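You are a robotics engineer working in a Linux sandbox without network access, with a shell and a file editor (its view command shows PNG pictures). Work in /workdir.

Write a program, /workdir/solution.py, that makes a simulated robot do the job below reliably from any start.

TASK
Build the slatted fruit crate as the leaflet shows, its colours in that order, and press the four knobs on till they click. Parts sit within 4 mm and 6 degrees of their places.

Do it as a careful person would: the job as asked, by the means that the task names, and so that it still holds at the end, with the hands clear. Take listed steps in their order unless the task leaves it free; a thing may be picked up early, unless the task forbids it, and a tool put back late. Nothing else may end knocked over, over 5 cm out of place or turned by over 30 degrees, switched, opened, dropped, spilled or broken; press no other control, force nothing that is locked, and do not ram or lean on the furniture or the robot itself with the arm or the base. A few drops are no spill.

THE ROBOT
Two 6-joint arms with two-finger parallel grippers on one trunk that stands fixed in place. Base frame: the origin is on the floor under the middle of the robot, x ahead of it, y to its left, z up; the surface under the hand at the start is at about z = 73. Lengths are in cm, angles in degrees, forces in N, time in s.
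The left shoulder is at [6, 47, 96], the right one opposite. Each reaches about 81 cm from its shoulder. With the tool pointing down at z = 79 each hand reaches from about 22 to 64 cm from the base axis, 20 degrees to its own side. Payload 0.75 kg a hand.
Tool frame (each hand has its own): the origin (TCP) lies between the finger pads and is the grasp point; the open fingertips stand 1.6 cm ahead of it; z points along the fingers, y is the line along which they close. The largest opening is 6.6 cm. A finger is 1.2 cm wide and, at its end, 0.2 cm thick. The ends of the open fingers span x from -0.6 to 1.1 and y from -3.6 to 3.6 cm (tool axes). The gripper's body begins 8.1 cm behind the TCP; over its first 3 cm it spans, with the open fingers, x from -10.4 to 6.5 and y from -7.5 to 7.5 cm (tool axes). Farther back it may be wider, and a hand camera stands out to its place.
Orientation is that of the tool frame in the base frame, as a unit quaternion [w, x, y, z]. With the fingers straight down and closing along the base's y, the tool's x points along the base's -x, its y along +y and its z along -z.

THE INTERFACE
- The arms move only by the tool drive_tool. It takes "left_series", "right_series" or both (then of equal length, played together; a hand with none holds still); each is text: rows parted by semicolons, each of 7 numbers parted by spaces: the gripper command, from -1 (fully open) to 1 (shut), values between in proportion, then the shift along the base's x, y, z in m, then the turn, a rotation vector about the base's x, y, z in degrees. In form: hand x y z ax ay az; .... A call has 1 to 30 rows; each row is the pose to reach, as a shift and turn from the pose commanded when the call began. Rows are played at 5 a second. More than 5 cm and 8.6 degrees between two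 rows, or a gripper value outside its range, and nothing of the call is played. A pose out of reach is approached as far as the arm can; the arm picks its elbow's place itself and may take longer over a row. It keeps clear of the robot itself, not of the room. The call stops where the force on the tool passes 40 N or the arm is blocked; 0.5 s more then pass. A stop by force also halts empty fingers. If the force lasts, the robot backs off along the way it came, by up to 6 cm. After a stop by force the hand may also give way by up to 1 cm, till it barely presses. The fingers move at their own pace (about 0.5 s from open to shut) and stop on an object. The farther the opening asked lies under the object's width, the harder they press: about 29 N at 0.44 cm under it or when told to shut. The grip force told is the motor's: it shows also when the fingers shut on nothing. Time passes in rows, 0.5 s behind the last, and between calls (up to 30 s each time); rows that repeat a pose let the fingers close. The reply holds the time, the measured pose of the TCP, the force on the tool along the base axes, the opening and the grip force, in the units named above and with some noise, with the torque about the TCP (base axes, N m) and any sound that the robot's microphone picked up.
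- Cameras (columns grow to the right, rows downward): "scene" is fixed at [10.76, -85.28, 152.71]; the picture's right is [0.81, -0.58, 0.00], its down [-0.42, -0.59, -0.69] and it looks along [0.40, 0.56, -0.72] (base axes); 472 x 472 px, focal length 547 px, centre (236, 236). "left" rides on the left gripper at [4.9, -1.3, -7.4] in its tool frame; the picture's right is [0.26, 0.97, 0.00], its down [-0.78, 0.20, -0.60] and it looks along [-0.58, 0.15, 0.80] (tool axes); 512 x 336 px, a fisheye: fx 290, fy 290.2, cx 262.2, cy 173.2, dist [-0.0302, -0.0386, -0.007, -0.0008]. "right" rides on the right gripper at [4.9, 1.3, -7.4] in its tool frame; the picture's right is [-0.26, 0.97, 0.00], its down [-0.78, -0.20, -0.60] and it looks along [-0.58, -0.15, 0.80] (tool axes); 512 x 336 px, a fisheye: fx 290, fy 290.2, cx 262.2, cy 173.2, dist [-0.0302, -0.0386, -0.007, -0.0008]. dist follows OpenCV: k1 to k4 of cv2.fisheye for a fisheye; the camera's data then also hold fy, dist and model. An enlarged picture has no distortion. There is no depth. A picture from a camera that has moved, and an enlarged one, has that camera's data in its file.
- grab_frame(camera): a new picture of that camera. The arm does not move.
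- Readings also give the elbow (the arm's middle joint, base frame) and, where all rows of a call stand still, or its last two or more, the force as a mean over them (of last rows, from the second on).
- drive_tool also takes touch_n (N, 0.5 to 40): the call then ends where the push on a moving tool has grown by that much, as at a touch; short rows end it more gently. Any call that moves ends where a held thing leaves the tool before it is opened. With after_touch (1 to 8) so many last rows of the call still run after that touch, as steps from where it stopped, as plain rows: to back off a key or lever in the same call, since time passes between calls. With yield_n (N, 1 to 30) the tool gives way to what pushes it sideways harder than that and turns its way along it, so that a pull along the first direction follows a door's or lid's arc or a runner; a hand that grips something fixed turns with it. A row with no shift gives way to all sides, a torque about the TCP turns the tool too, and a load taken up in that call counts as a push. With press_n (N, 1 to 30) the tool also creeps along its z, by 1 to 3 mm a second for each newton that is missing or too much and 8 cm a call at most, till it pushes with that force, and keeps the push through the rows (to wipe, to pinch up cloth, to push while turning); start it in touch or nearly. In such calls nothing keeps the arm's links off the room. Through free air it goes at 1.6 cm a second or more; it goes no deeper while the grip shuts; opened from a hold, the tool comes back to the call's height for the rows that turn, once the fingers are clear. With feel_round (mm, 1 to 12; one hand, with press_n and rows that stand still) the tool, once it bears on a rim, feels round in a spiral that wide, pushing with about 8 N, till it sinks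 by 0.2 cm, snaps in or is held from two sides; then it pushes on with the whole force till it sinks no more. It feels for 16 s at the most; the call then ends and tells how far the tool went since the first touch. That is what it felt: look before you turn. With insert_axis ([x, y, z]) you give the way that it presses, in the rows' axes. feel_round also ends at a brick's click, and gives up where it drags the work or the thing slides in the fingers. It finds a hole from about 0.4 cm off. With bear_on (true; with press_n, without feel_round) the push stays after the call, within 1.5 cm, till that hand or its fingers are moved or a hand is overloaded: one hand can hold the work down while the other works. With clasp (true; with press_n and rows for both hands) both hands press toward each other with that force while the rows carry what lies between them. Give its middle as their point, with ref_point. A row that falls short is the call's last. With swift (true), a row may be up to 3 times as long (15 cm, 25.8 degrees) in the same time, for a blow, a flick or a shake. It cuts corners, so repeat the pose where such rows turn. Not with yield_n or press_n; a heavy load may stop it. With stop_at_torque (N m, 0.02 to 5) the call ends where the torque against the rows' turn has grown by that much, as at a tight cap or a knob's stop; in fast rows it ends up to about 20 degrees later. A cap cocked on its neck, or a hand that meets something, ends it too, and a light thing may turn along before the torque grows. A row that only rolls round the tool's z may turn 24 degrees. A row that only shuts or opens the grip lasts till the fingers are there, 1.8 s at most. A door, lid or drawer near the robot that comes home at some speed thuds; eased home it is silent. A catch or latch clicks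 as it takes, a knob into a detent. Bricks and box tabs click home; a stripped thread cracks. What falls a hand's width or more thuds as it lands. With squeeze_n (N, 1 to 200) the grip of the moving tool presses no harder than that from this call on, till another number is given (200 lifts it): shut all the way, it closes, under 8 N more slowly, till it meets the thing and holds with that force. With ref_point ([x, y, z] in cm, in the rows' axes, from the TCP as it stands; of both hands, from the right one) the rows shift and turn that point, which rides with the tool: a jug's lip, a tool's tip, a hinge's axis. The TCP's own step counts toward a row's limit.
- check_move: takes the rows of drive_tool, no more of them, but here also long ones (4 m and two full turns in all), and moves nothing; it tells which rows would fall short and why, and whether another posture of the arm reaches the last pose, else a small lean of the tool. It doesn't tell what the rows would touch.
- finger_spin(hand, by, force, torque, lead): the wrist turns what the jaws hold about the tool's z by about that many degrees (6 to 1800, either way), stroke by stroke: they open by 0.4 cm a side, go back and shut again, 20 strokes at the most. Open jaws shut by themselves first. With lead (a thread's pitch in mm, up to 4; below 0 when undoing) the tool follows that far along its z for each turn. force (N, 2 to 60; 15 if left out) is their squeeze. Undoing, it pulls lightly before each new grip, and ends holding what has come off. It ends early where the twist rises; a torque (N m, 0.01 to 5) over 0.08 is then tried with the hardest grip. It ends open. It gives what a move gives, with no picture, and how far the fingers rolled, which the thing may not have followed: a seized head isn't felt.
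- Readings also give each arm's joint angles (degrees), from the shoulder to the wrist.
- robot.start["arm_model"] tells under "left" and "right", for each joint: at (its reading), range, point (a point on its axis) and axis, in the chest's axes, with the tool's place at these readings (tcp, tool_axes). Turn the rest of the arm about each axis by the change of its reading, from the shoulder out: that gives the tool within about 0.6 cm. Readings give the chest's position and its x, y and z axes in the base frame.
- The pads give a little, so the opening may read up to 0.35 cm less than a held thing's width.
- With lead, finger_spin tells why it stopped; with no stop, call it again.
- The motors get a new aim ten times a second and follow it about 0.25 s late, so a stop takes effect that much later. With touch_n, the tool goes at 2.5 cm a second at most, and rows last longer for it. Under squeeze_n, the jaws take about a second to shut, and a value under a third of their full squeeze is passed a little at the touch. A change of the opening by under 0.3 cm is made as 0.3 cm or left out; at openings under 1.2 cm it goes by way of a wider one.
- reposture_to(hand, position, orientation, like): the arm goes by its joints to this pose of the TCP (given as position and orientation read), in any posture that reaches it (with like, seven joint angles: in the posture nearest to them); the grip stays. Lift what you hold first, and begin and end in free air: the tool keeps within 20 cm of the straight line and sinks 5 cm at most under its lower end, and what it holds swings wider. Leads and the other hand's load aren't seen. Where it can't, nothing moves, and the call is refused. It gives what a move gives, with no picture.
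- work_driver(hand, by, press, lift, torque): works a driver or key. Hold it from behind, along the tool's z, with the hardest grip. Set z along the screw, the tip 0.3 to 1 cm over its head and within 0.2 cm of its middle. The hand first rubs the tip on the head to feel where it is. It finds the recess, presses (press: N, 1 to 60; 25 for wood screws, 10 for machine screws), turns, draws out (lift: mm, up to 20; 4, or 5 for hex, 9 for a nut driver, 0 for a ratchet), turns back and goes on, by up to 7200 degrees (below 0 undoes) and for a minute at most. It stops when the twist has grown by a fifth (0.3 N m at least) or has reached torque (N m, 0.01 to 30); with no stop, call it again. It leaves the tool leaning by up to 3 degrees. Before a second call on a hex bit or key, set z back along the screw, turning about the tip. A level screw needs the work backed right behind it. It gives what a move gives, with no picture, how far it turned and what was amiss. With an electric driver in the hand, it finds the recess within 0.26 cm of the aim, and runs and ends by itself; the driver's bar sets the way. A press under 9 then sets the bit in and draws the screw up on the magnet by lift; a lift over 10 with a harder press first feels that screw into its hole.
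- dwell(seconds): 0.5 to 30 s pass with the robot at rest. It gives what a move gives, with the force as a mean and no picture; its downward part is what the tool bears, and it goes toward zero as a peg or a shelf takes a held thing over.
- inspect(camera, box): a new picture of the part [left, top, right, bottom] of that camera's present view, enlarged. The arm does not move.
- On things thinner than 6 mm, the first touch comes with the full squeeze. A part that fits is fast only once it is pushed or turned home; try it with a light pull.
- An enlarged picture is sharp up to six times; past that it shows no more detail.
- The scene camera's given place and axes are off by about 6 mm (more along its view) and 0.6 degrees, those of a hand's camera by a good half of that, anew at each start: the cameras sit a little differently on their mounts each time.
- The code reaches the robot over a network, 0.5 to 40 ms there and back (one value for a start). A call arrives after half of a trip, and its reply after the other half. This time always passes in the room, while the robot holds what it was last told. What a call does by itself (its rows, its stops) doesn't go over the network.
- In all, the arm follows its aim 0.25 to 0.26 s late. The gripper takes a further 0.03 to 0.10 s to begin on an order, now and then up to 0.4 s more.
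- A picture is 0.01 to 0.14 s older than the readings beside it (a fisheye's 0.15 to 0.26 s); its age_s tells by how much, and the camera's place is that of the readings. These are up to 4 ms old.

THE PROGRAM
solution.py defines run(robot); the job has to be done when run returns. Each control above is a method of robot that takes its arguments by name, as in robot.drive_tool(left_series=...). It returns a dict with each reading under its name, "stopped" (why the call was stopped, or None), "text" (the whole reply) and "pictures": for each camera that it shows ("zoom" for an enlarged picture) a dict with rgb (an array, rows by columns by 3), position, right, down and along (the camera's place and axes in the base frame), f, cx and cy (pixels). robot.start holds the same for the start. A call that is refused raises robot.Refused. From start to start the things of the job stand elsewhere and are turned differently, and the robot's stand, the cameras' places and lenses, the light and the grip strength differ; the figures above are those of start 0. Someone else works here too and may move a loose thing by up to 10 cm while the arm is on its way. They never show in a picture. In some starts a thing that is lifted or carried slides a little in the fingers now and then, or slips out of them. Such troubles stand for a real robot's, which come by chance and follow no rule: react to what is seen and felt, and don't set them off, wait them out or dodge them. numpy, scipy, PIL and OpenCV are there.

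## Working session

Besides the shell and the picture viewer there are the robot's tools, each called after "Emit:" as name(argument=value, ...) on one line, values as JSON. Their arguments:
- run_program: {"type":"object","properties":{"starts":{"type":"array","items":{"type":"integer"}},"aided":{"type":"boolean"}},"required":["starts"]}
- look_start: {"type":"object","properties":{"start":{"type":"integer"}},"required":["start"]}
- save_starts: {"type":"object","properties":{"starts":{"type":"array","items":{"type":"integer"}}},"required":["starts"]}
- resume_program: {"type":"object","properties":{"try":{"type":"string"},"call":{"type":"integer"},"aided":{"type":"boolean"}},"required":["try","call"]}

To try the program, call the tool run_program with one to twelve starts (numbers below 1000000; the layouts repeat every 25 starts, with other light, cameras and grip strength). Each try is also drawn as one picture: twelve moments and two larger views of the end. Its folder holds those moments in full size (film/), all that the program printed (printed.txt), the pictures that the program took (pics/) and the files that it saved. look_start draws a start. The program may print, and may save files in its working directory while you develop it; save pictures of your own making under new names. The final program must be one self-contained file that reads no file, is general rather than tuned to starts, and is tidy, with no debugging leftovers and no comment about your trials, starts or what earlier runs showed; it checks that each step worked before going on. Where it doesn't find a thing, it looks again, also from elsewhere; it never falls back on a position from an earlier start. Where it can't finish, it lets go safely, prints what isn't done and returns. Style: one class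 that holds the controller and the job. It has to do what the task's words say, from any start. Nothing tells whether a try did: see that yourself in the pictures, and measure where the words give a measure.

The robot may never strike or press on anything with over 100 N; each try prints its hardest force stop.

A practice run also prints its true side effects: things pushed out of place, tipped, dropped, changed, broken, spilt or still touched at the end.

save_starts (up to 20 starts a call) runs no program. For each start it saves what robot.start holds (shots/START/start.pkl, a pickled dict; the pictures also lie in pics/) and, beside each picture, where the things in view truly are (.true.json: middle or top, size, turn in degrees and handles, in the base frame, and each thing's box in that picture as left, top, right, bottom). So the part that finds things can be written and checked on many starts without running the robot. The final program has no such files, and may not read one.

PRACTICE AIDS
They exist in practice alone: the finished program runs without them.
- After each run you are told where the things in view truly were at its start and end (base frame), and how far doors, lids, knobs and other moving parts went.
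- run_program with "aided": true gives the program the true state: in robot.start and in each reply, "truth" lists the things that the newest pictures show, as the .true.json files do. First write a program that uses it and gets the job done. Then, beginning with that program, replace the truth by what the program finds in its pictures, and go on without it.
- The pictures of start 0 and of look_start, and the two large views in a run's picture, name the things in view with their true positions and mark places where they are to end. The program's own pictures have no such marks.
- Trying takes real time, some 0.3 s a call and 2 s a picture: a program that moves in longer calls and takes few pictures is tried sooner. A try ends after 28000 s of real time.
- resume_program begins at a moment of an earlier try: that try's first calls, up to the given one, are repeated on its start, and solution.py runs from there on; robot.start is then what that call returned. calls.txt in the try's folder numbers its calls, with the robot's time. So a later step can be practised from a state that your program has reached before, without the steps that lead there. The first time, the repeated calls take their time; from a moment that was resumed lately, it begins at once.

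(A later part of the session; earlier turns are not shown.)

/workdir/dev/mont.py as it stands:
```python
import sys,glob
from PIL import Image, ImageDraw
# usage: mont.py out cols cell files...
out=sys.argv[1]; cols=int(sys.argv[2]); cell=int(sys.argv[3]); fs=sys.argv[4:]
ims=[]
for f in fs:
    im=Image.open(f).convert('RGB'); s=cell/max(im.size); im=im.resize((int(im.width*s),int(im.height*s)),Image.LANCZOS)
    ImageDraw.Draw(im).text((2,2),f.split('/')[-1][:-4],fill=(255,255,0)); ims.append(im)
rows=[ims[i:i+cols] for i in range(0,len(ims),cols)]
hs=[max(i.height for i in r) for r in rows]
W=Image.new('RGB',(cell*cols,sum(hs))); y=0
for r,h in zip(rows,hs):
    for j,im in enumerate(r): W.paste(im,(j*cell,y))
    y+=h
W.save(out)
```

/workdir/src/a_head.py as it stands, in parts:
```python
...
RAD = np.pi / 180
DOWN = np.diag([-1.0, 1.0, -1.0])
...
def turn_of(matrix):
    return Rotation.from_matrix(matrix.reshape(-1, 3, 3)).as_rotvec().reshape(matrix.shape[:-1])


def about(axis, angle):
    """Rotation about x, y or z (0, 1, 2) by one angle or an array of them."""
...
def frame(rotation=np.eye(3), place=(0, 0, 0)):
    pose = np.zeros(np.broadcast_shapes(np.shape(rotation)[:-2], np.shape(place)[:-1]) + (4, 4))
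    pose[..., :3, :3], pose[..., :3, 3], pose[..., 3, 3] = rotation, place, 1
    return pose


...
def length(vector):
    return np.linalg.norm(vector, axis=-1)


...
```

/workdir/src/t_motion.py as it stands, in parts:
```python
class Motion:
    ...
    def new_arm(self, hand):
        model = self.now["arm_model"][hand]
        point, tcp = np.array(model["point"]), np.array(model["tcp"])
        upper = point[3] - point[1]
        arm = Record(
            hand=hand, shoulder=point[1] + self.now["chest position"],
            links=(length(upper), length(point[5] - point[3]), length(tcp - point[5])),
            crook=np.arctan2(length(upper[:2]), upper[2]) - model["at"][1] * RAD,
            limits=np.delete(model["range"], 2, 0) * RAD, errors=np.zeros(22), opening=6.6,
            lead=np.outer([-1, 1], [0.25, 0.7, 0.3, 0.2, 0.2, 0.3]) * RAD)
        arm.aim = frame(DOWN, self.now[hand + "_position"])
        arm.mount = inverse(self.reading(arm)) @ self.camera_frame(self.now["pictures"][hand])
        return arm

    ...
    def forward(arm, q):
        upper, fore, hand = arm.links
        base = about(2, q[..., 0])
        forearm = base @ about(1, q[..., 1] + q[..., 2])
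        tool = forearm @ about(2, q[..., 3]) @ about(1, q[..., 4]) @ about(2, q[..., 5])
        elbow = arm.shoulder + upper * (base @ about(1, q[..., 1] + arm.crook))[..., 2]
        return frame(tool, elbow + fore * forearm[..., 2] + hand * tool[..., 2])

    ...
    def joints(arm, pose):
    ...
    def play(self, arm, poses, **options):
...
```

View /tmp/m.png

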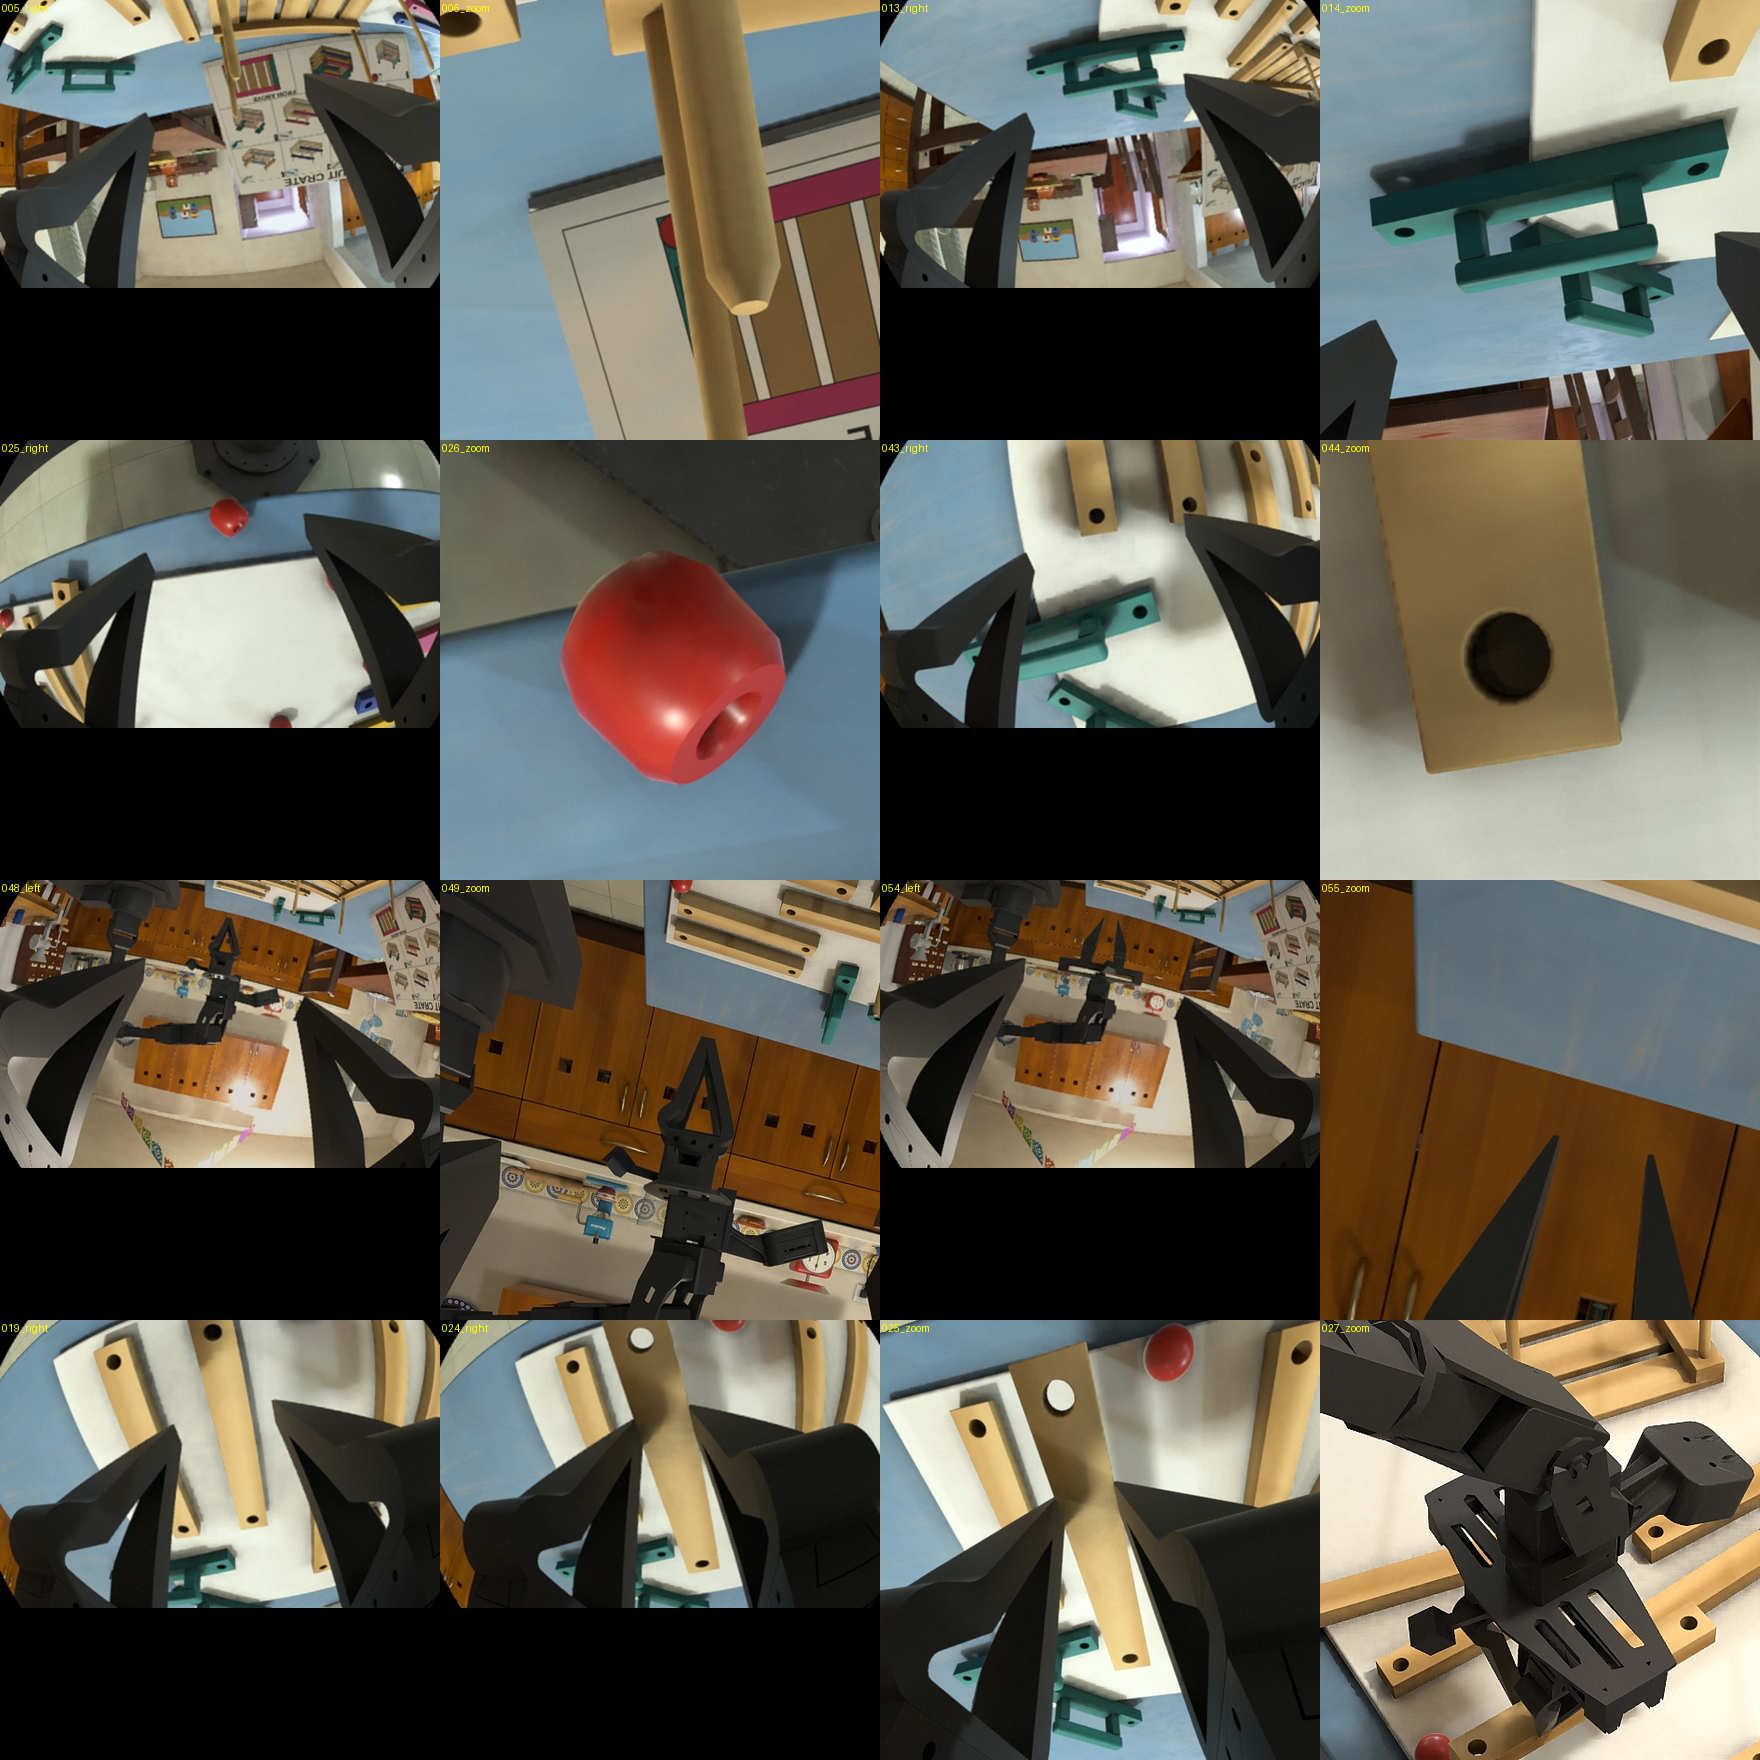

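View /tmp/m2.png

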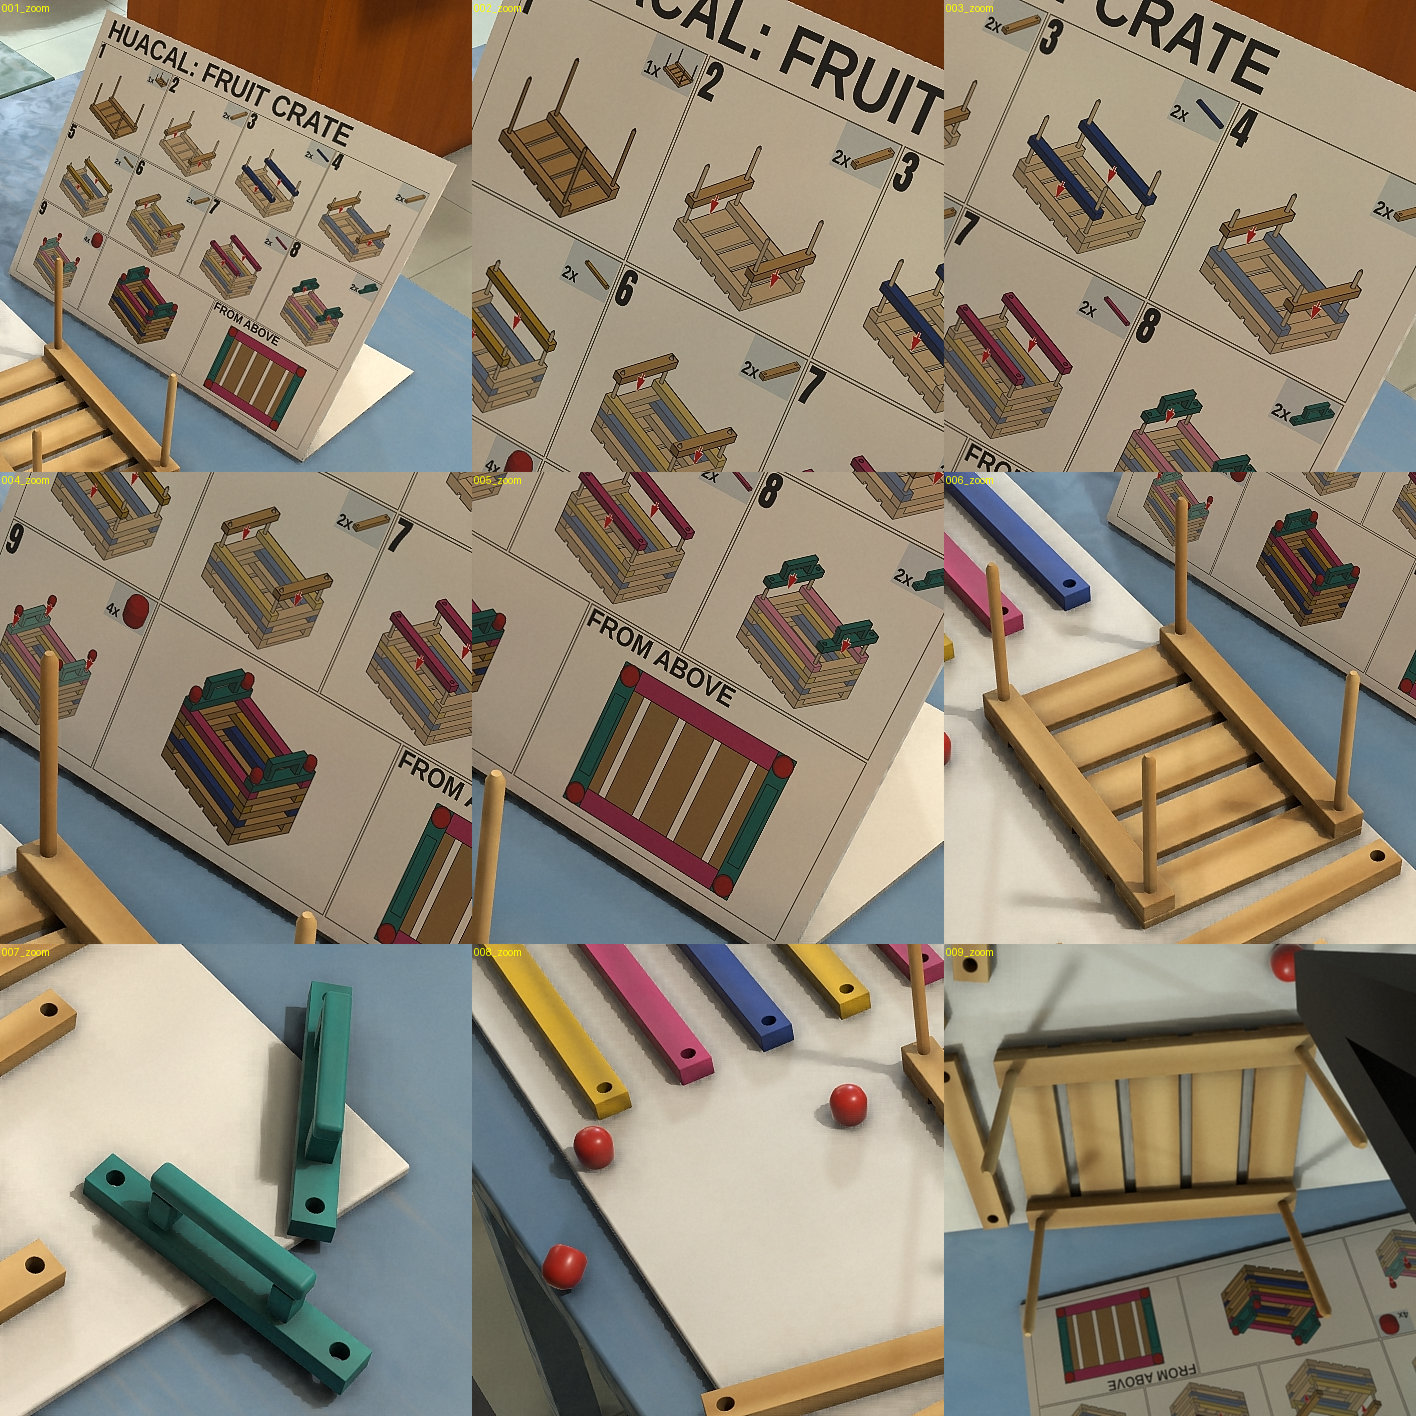

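```bash
cd /workdir; cat > solution.py <<'EOF'
import sys,pickle
exec(open('/workdir/src/a_head.py').read()); exec(open('/workdir/src/t_motion.py').read())
np.set_printoptions(precision=2,suppress=True,linewidth=200)
VIEWS={'right':[(30,-30,102,0,10,0),(28,-10,102,0,0,0),(42,-12,99,15,-12,0),(40,-22,98,85,0,0),(45,-18,97,165,0,0),(48,-42,99,140,0,0),(42,-60,98,75,0,-15),
 (44,-52,99,0,-10,0),(30,-52,100,0,10,0),(44,-30,95,0,0,18),(42,-34,98,-85,0,0),(38,-10,98,-85,-15,0),(32,-28,93,-20,0,-18),(46,-38,93,-130,0,0)],
 'left':[(28,14,102,0,5,0),(40,12,98,-15,-12,0),(42,30,98,-85,0,0),(47,20,97,-165,0,0),(38,8,98,85,-15,0),(42,24,95,0,0,18),(32,18,93,10,0,-18),(36,14,99,-80,-15,0),(45,28,94,130,0,0)]}
def run(robot):
    m=Motion(robot); out=[]
    def to(a,G,hold=1):
        q0=m.joints(a,a.aim); qc=m.joints(a,G)
        P=m.forward(a,q0+(qc-q0)*np.linspace(0,1,21)[:,None])
        n=int(np.ceil(20*max(length(np.diff(P[:,:3,3],axis=0)).max()/4.5,length(turn_of(P[1:,:3,:3]@np.swapaxes(P[:-1,:3,:3],1,2))).max()/(8.2*RAD))))
        m.play(a,[m.forward(a,q0+(qc-q0)*i/n) for i in range(1,n+1)]+[m.forward(a,qc)]*hold)
        if m.now['stopped']: print(m.now['stopped'])
    def park(a): to(a,frame(about(2,(-20 if a.hand=='left' else 20)*RAD)@DOWN,[26,40 if a.hand=='left' else -40,110]))
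    park(m.arms['left'])
    for i in range(3):
        for j in range(3):
            r=robot.inspect(camera='scene',box=[157*i,157*j,157*i+157,157*j+157]); out.append(dict(cam='scene',pic=r['pictures']['zoom']))
    for h in ('right','left'):
        a=m.arms[h]
        for x,y,z,yaw,pitch,roll in VIEWS[h]:
            G=frame(about(2,yaw*RAD)@about(1,pitch*RAD)@about(0,roll*RAD)@DOWN,[x,y,z]); to(a,G)
            r=robot.grab_frame(camera=h); out.append(dict(cam=h,pic=r['pictures'][h],now={k:v for k,v in m.now.items() if k not in('pictures','truth')},truth=r.get('truth'),aim=G))
        park(a)
    r=robot.grab_frame(camera='scene'); out.append(dict(cam='scene',pic=r['pictures']['scene'],truth=r.get('truth')))
    print(m.now['time'])
    pickle.dump((robot.start,out),open('survey.pkl','wb'))
EOF
python - <<'EOF'
import pickle,types
exec(open('/workdir/solution.py').read())
st=pickle.load(open('/workdir/shots/0/start.pkl','rb')); m=Motion(types.SimpleNamespace(start=st))
print(m.arms['right'].limits.T/RAD)
for h in VIEWS:
    for x,y,z,yaw,pitch,roll in VIEWS[h]:
        G=frame(about(2,yaw*RAD)@about(1,pitch*RAD)@about(0,roll*RAD)@DOWN,[x,y,z]); print(h,m.joints(m.arms[h],G)/RAD)
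EOF
```

```text
[[-175. -104.    2. -175. -105. -175.]
 [ 175.   70.  178.  175.  126.  175.]]
right [ 31.75  -6.18 105.36   5.24  89.36  31.3 ]
right [59.26 14.11 79.05  0.   86.84 59.26]
right [46.68 22.04 73.74 -6.52 74.06 32.92]
right [ 36.33  13.45  87.71   0.    78.84 -48.67]
right [  36.63   26.62   69.44    0.     83.94 -128.37]
right [   6.79   13.28   86.01    0.     80.71 -133.21]
right [-20.61  -2.78 110.14   1.72  57.73 -96.34]
right [ -8.24  -0.29 104.46   1.56  65.93  -8.75]
right [-10.32 -13.63 116.87  -1.79  86.6  -10.06]
right [15.9  10.59 99.67 19.   65.88  8.66]
right [ 19.86   6.18  97.7    0.    76.12 104.86]
right [ 53.19  36.57  51.97 -10.18 102.56 136.94]
right [ 41.42   8.54 106.66  -8.61  80.83  64.  ]
right [ 12.68  13.87  97.04   0.    69.09 142.68]
left [-54.27   9.4   85.8   -4.06  87.74 -54.  ]
left [-48.52  19.56  79.51   6.97  71.02 -35.22]
left [-25.28   8.99  93.94   0.    77.07  59.72]
left [-33.37  27.71  67.66   0.    84.63 131.63]
left [ -54.45   41.69   42.84   10.12  106.73 -137.49]
left [-39.02  23.05  80.96  13.9   87.62 -41.02]
left [-42.6    2.36 114.86 -14.35  49.21 -44.49]
left [-43.8    9.81  92.2   -9.63  66.09  39.19]
left [ -25.97   17.52   89.6     0.     72.88 -155.97]
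```

Emit:
run_program(starts=[0,2,3,5,6,8,9,11], aided=true)

```text
start 0: the program ran to its end; ended at 74 s after 60 calls; force stops 0; side effects: none; picture: runs/009_start0/film.png
truly, at the start (base frame, cm): crate floor middle [57.1, -20.6, 80.5], turned -96.0 degrees; short slat middle [37.8, -34.2, 74.6], turned -2.0 degrees; short slat middle [35.2, -28.5, 74.6], turned -15.0 degrees; long blue slat middle [62.3, 7.9, 74.6], turned -92.0 degrees; long blue slat middle [45.5, 8.5, 74.6], turned -92.0 degrees; short slat middle [37.4, -45.4, 74.6], turned -2.0 degrees; short slat middle [37.2, -51.0, 74.6], turned -2.0 degrees; long yellow slat middle [51.1, 8.3, 74.6], turned -92.0 degrees; long yellow slat middle [34.3, 8.9, 74.6], turned -92.0 degrees; short slat middle [55.8, -34.9, 74.6], turned -2.0 degrees; short slat middle [47.8, -39.6, 74.6], turned 2.0 degrees; long pink slat middle [56.7, 8.1, 74.6], turned -92.0 degrees; long pink slat middle [39.9, 8.7, 74.6], turned -92.0 degrees; handle slat middle [62.4, -52.2, 76.3], turned -138.0 degrees; handle slat middle [51.5, -56.4, 76.3], turned -81.0 degrees; crate knob middle [25.9, -12.0, 74.2], turned 142.0 degrees
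truly, at the end (base frame, cm): crate floor middle [57.1, -20.6, 80.5], turned -96.0 degrees; short slat middle [37.8, -34.2, 74.6], turned -2.0 degrees; short slat middle [35.2, -28.5, 74.6], turned -15.0 degrees; long blue slat middle [62.3, 7.9, 74.6], turned -92.0 degrees; long blue slat middle [45.5, 8.5, 74.6], turned -92.0 degrees; short slat middle [37.4, -45.4, 74.6], turned -2.0 degrees; short slat middle [37.2, -51.0, 74.6], turned -2.0 degrees; long yellow slat middle [51.1, 8.3, 74.6], turned -92.0 degrees; long yellow slat middle [34.3, 8.9, 74.6], turned -92.0 degrees; short slat middle [55.8, -34.9, 74.6], turned -2.0 degrees; short slat middle [47.8, -39.6, 74.6], turned 2.0 degrees; long pink slat middle [56.7, 8.1, 74.6], turned -92.0 degrees; long pink slat middle [39.9, 8.7, 74.6], turned -92.0 degrees; handle slat middle [62.4, -52.2, 76.3], turned -138.0 degrees; handle slat middle [51.5, -56.4, 76.3], turned -81.0 degrees; crate knob middle [25.9, -12.0, 74.2], turned 142.0 degrees
73.6

start 2: the program ran to its end; ended at 74 s after 60 calls; force stops 0; side effects: none; picture: runs/009_start2/film.png
truly, at the start (base frame, cm): crate floor middle [46.7, -15.0, 80.5], turned -90.0 degrees; short slat middle [33.3, -31.8, 74.6], turned 0.0 degrees; short slat middle [33.3, -37.4, 74.6], turned 0.0 degrees; long blue slat middle [56.2, 11.3, 74.6], turned -90.0 degrees; long blue slat middle [39.4, 11.2, 74.6], turned -90.0 degrees; short slat middle [33.3, -43.0, 74.6], turned 0.0 degrees; short slat middle [33.3, -48.6, 74.6], turned 0.0 degrees; long yellow slat middle [43.8, 19.1, 74.6], turned -94.0 degrees; long yellow slat middle [28.2, 11.2, 74.6], turned -90.0 degrees; short slat middle [35.1, -56.2, 73.7],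 turned -5.0 degrees; short slat middle [63.2, -14.2, 73.7], turned 88.0 degrees; long pink slat middle [50.6, 11.2, 74.6], turned -90.0 degrees; long pink slat middle [33.8, 11.2, 74.6], turned -90.0 degrees; handle slat middle [51.3, -42.9, 76.3], turned 0.0 degrees; handle slat middle [55.2, -51.5, 76.3], turned 148.0 degrees; crate knob middle [36.1, -25.2, 75.0], turned 162.0 degrees
truly, at the end (base frame, cm): crate floor middle [46.7, -15.0, 80.5], turned -90.0 degrees; short slat middle [33.3, -31.8, 74.6], turned 0.0 degrees; short slat middle [33.3, -37.4, 74.6], turned 0.0 degrees; long blue slat middle [56.2, 11.3, 74.6], turned -90.0 degrees; long blue slat middle [39.4, 11.2, 74.6], turned -90.0 degrees; short slat middle [33.3, -43.0, 74.6], turned 0.0 degrees; short slat middle [33.3, -48.6, 74.6], turned 0.0 degrees; long yellow slat middle [43.8, 19.1, 74.6], turned -94.0 degrees; long yellow slat middle [28.2, 11.2, 74.6], turned -90.0 degrees; short slat middle [35.1, -56.2, 73.7], turned -5.0 degrees; short slat middle [63.2, -14.2, 73.7], turned 88.0 degrees; long pink slat middle [50.6, 11.2, 74.6], turned -90.0 degrees; long pink slat middle [33.8, 11.2, 74.6], turned -90.0 degrees; handle slat middle [51.3, -42.9, 76.3], turned 0.0 degrees; handle slat middle [55.2, -51.5, 76.3], turned 148.0 degrees; crate knob middle [36.1, -25.2, 75.0], turned 162.0 degrees
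74.1

start 3: the program ran to its end; ended at 75 s after 60 calls; force stops 0; side effects: none; picture: runs/009_start3/film.png
truly, at the start (base frame, cm): crate floor middle [50.7, -15.8, 80.5], turned -91.0 degrees; short slat middle [36.6, -25.1, 74.6], turned -84.0 degrees; short slat middle [37.9, -36.2, 74.6], turned 178.0 degrees; long blue slat middle [63.8, 21.0, 74.6], turned -76.0 degrees; long blue slat middle [43.9, 10.6, 74.6], turned -91.0 degrees; short slat middle [35.5, -51.8, 74.6], turned -94.0 degrees; short slat middle [48.0, -55.4, 74.4], turned -175.0 degrees; long yellow slat middle [49.5, 10.5, 74.6], turned -91.0 degrees; long yellow slat middle [32.7, 10.8, 74.6], turned -91.0 degrees; short slat middle [55.3, -35.7, 74.6], turned -152.0 degrees; short slat middle [65.4, -11.2, 74.1], turned -90.0 degrees; long pink slat middle [55.1, 10.3, 74.6], turned -91.0 degrees; long pink slat middle [38.3, 10.7, 74.6], turned -91.0 degrees; handle slat middle [58.5, -44.8, 76.3], turned -4.0 degrees; handle slat middle [54.4, -49.5, 76.3], turned -1.0 degrees; crate knob middle [32.3, -8.8, 75.0], turned 135.0 degrees
truly, at the end (base frame, cm): crate floor middle [50.7, -15.8, 80.5], turned -91.0 degrees; short slat middle [36.6, -25.1, 74.6], turned -84.0 degrees; short slat middle [37.9, -36.2, 74.6], turned 178.0 degrees; long blue slat middle [63.8, 21.0, 74.6], turned -76.0 degrees; long blue slat middle [43.9, 10.6, 74.6], turned -91.0 degrees; short slat middle [35.5, -51.8, 74.6], turned -94.0 degrees; short slat middle [48.0, -55.4, 74.4], turned -175.0 degrees; long yellow slat middle [49.5, 10.5, 74.6], turned -91.0 degrees; long yellow slat middle [32.7, 10.8, 74.6], turned -91.0 degrees; short slat middle [55.3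, -35.7, 74.6], turned -152.0 degrees; short slat middle [65.4, -11.2, 74.1], turned -90.0 degrees; long pink slat middle [55.1, 10.3, 74.6], turned -91.0 degrees; long pink slat middle [38.3, 10.7, 74.6], turned -91.0 degrees; handle slat middle [58.5, -44.8, 76.3], turned -4.0 degrees; handle slat middle [54.4, -49.5, 76.3], turned -1.0 degrees; crate knob middle [32.3, -8.8, 75.0], turned 135.0 degrees
75.0

start 5: the program ran to its end; ended at 76 s after 60 calls; force stops 0; side effects: none; picture: runs/009_start5/film.png
truly, at the start (base frame, cm): crate floor middle [62.8, -11.9, 80.5], turned 87.0 degrees; short slat middle [47.1, -19.2, 74.6], turned -107.0 degrees; short slat middle [42.5, -32.6, 74.6], turned 0.0 degrees; long blue slat middle [65.5, 16.0, 74.6], turned -90.0 degrees; long blue slat middle [48.7, 16.0, 74.6], turned -90.0 degrees; short slat middle [42.5, -38.2, 74.6], turned 0.0 degrees; short slat middle [42.5, -43.8, 74.6], turned 0.0 degrees; long yellow slat middle [54.3, 16.0, 74.6], turned -90.0 degrees; long yellow slat middle [37.5, 16.0, 74.6], turned -90.0 degrees; short slat middle [60.5, -27.0, 74.6], turned 0.0 degrees; short slat middle [63.3, -34.4, 74.6], turned -159.0 degrees; long pink slat middle [59.9, 16.0, 74.6], turned -90.0 degrees; long pink slat middle [43.1, 16.0, 74.6], turned -90.0 degrees; handle slat middle [41.0, -55.5, 74.0], turned -10.0 degrees; handle slat middle [61.1, -51.1, 76.0], turned 20.0 degrees; crate knob middle [31.8, 22.2, 74.1], turned -90.0 degrees
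truly, at the end (base frame, cm): crate floor middle [62.8, -11.9, 80.5], turned 87.0 degrees; short slat middle [47.1, -19.2, 74.6], turned -107.0 degrees; short slat middle [42.5, -32.6, 74.6], turned 0.0 degrees; long blue slat middle [65.5, 16.0, 74.6], turned -90.0 degrees; long blue slat middle [48.7, 16.0, 74.6], turned -90.0 degrees; short slat middle [42.5, -38.2, 74.6], turned 0.0 degrees; short slat middle [42.5, -43.8, 74.6], turned 0.0 degrees; long yellow slat middle [54.3, 16.0, 74.6], turned -90.0 degrees; long yellow slat middle [37.5, 16.0, 74.6], turned -90.0 degrees; short slat middle [60.5, -27.0, 74.6], turned 0.0 degrees; short slat middle [63.3, -34.4, 74.6], turned -159.0 degrees; long pink slat middle [59.9, 16.0, 74.6], turned -90.0 degrees; long pink slat middle [43.1, 16.0, 74.6], turned -90.0 degrees; handle slat middle [41.0, -55.5, 74.0], turned -10.0 degrees; handle slat middle [61.1, -51.1, 76.0], turned 20.0 degrees; crate knob middle [31.8, 22.2, 74.1], turned -90.0 degrees
76.0

start 6: the program ran to its end; ended at 74 s after 60 calls; force stops 0; side effects: none; picture: runs/009_start6/film.png
truly, at the start (base frame, cm): crate floor middle [50.0, -9.7, 80.5], turned 177.0 degrees; short slat middle [32.9, -25.6, 74.6], turned 0.0 degrees; short slat middle [33.0, -31.2, 74.6], turned 0.0 degrees; long blue slat middle [59.2, 18.7, 74.6], turned -78.0 degrees; long blue slat middle [39.1, 17.4, 74.6], turned -90.0 degrees; short slat middle [33.0, -36.8, 74.6], turned 0.0 degrees; short slat middle [33.0, -42.4, 74.6], turned 0.0 degrees; long yellow slat middle [44.7, 17.4, 74.6], turned -90.0 degrees; long yellow slat middle [27.9, 17.4, 74.6], turned -90.0 degrees; short slat middle [50.9, -25.6, 74.6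], turned 0.0 degrees; short slat middle [51.0, -31.2, 74.6], turned 0.0 degrees; long pink slat middle [50.3, 17.4, 74.6], turned -90.0 degrees; long pink slat middle [33.5, 17.4, 74.6], turned -90.0 degrees; handle slat middle [51.0, -36.8, 76.3], turned 0.0 degrees; handle slat middle [47.3, -49.7, 76.0], turned 161.0 degrees; crate knob middle [31.5, 2.6, 75.0], turned -23.0 degrees
truly, at the end (base frame, cm): crate floor middle [50.0, -9.7, 80.5], turned 177.0 degrees; short slat middle [32.9, -25.6, 74.6], turned 0.0 degrees; short slat middle [33.0, -31.2, 74.6], turned 0.0 degrees; long blue slat middle [59.2, 18.7, 74.6], turned -78.0 degrees; long blue slat middle [39.1, 17.4, 74.6], turned -90.0 degrees; short slat middle [33.0, -36.8, 74.6], turned 0.0 degrees; short slat middle [33.0, -42.4, 74.6], turned 0.0 degrees; long yellow slat middle [44.7, 17.4, 74.6], turned -90.0 degrees; long yellow slat middle [27.9, 17.4, 74.6], turned -90.0 degrees; short slat middle [50.9, -25.6, 74.6], turned 0.0 degrees; short slat middle [51.0, -31.2, 74.6], turned 0.0 degrees; long pink slat middle [50.3, 17.4, 74.6], turned -90.0 degrees; long pink slat middle [33.5, 17.4, 74.6], turned -90.0 degrees; handle slat middle [51.0, -36.8, 76.3], turned 0.0 degrees; handle slat middle [47.3, -49.7, 76.0], turned 161.0 degrees; crate knob middle [31.5, 2.6, 75.0], turned -23.0 degrees
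73.7

start 8: the program ran to its end; ended at 75 s after 60 calls; force stops 0; side effects: none; picture: runs/009_start8/film.png
truly, at the start (base frame, cm): crate floor middle [60.2, -6.0, 80.5], turned 7.0 degrees; short slat middle [43.5, -24.9, 74.6], turned -1.0 degrees; short slat middle [43.2, -29.0, 74.6], turned -2.0 degrees; long blue slat middle [67.5, 19.0, 74.6], turned -92.0 degrees; long blue slat middle [51.0, 29.4, 74.6], turned 94.0 degrees; short slat middle [38.9, -35.0, 74.6], turned 8.0 degrees; short slat middle [42.9, -40.2, 74.6], turned -2.0 degrees; long yellow slat middle [56.3, 19.3, 74.6], turned -92.0 degrees; long yellow slat middle [39.5, 19.7, 74.6], turned -92.0 degrees; short slat middle [64.8, -21.8, 74.6], turned 157.0 degrees; short slat middle [61.2, -29.5, 74.6], turned -2.0 degrees; long pink slat middle [61.9, 19.1, 74.6], turned -92.0 degrees; long pink slat middle [45.1, 19.5, 74.6], turned -92.0 degrees; handle slat middle [54.6, -45.1, 76.3], turned -8.0 degrees; handle slat middle [60.9, -40.7, 76.3], turned -2.0 degrees; crate knob middle [35.5, 15.0, 75.0], turned 93.0 degrees
truly, at the end (base frame, cm): crate floor middle [60.2, -6.0, 80.5], turned 7.0 degrees; short slat middle [43.5, -24.9, 74.6], turned -1.0 degrees; short slat middle [43.2, -29.0, 74.6], turned -2.0 degrees; long blue slat middle [67.5, 19.0, 74.6], turned -92.0 degrees; long blue slat middle [51.0, 29.4, 74.6], turned 94.0 degrees; short slat middle [38.9, -35.0, 74.6], turned 8.0 degrees; short slat middle [42.9, -40.2, 74.6], turned -2.0 degrees; long yellow slat middle [56.3, 19.3, 74.6], turned -92.0 degrees; long yellow slat middle [39.5, 19.7, 74.6], turned -92.0 degrees; short slat middle [64.8, -21.8, 74.6], turned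 157.0 degrees; short slat middle [61.2, -29.5, 74.6], turned -2.0 degrees; long pink slat middle [61.9, 19.1, 74.6], turned -92.0 degrees; long pink slat middle [45.1, 19.5, 74.6], turned -92.0 degrees; handle slat middle [54.6, -45.1, 76.3], turned -8.0 degrees; handle slat middle [60.9, -40.7, 76.3], turned -2.0 degrees; crate knob middle [35.5, 15.0, 75.0], turned 93.0 degrees
75.0

start 9: the program ran to its end; ended at 74 s after 60 calls; force stops 0; side effects: none; picture: runs/009_start9/film.png
truly, at the start (base frame, cm): crate floor middle [52.2, -13.6, 80.5], turned -89.0 degrees; short slat middle [39.7, -28.6, 74.6], turned 6.0 degrees; short slat middle [38.9, -36.1, 74.6], turned 1.0 degrees; long blue slat middle [61.1, 20.3, 74.6], turned -82.0 degrees; long blue slat middle [44.6, 12.6, 74.6], turned -89.0 degrees; short slat middle [39.0, -41.7, 74.6], turned 1.0 degrees; short slat middle [38.1, -50.5, 74.6], turned 174.0 degrees; long yellow slat middle [51.1, 16.1, 74.6], turned -89.0 degrees; long yellow slat middle [33.4, 12.4, 74.6], turned -89.0 degrees; short slat middle [63.3, -15.3, 74.6], turned 89.0 degrees; short slat middle [64.6, -54.2, 74.1], turned 2.0 degrees; long pink slat middle [55.8, 12.7, 74.6], turned -89.0 degrees; long pink slat middle [40.2, 6.7, 74.6], turned 94.0 degrees; handle slat middle [63.2, -41.9, 76.3], turned 5.0 degrees; handle slat middle [57.0, -47.1, 76.3], turned 1.0 degrees; crate knob middle [39.8, -15.2, 75.0], turned 53.0 degrees
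truly, at the end (base frame, cm): crate floor middle [52.2, -13.6, 80.5], turned -89.0 degrees; short slat middle [39.7, -28.6, 74.6], turned 6.0 degrees; short slat middle [38.9, -36.1, 74.6], turned 1.0 degrees; long blue slat middle [61.1, 20.3, 74.6], turned -82.0 degrees; long blue slat middle [44.6, 12.6, 74.6], turned -89.0 degrees; short slat middle [39.0, -41.7, 74.6], turned 1.0 degrees; short slat middle [38.1, -50.5, 74.6], turned 174.0 degrees; long yellow slat middle [51.1, 16.1, 74.6], turned -89.0 degrees; long yellow slat middle [33.4, 12.4, 74.6], turned -89.0 degrees; short slat middle [63.3, -15.3, 74.6], turned 89.0 degrees; short slat middle [64.6, -54.2, 74.1], turned 2.0 degrees; long pink slat middle [55.8, 12.7, 74.6], turned -89.0 degrees; long pink slat middle [40.2, 6.7, 74.6], turned 94.0 degrees; handle slat middle [63.2, -41.9, 76.3], turned 5.0 degrees; handle slat middle [57.0, -47.1, 76.3], turned 1.0 degrees; crate knob middle [32.5, -11.9, 75.0], turned 71.0 degrees
74.1

start 11: the program ran to its end; ended at 74 s after 60 calls; force stops 0; side effects: none; picture: runs/009_start11/film.png
truly, at the start (base frame, cm): crate floor middle [51.6, -14.5, 80.5], turned -91.0 degrees; short slat middle [38.0, -31.2, 74.6], turned -1.0 degrees; short slat middle [37.9, -36.8, 74.6], turned -1.0 degrees; long blue slat middle [63.8, 5.4, 74.6], turned -89.0 degrees; long blue slat middle [44.6, 11.8, 74.6], turned -91.0 degrees; short slat middle [37.8, -42.4, 74.6], turned -1.0 degrees; short slat middle [35.3, -50.0, 74.6], turned -22.0 degrees; long yellow slat middle [50.2, 11.7, 74.6], turned -91.0 degrees; long yellow slat middle [33.3, 16.1, 74.6], turned -97.0 degrees; short slat middle [56.0, -31.4, 74.6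], turned -1.0 degrees; short slat middle [55.9, -37.0, 74.6], turned -1.0 degrees; long pink slat middle [55.8, 11.7, 74.6], turned -91.0 degrees; long pink slat middle [39.0, 11.8, 74.6], turned -91.0 degrees; handle slat middle [69.9, -54.9, 74.0], turned -122.0 degrees; handle slat middle [48.6, -55.3, 76.1], turned -93.0 degrees; crate knob middle [34.2, -19.6, 75.0], turned 176.0 degrees
truly, at the end (base frame, cm): crate floor middle [51.6, -14.5, 80.5], turned -91.0 degrees; short slat middle [38.0, -31.2, 74.6], turned -1.0 degrees; short slat middle [37.9, -36.8, 74.6], turned -1.0 degrees; long blue slat middle [63.8, 5.4, 74.6], turned -89.0 degrees; long blue slat middle [44.6, 11.8, 74.6], turned -91.0 degrees; short slat middle [37.8, -42.4, 74.6], turned -1.0 degrees; short slat middle [35.3, -50.0, 74.6], turned -22.0 degrees; long yellow slat middle [50.2, 11.7, 74.6], turned -91.0 degrees; long yellow slat middle [33.3, 16.1, 74.6], turned -97.0 degrees; short slat middle [56.0, -31.4, 74.6], turned -1.0 degrees; short slat middle [55.9, -37.0, 74.6], turned -1.0 degrees; long pink slat middle [55.8, 11.7, 74.6], turned -91.0 degrees; long pink slat middle [39.0, 11.8, 74.6], turned -91.0 degrees; handle slat middle [69.9, -54.9, 74.0], turned -122.0 degrees; handle slat middle [48.6, -55.3, 76.1], turned -93.0 degrees; crate knob middle [34.2, -19.6, 75.0], turned 176.0 degrees
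73.5
```

```bash
ls /workdir/runs
```

```text
002_start1
003_start0
004_start0
005_start1
006_start0
007_start0
008_start5
009_start0
009_start11
009_start2
009_start3
009_start5
009_start6
009_start8
009_start9
```

```bash
cd /workdir; python dev/mont.py /tmp/m.png 5 384 $(ls runs/009_start5/pics/*_right.png | tail -n +2) $(ls runs/009_start5/pics/*_left.png | tail -n +2) runs/009_start5/pics/*_scene.png
```

```text
(no output)
```

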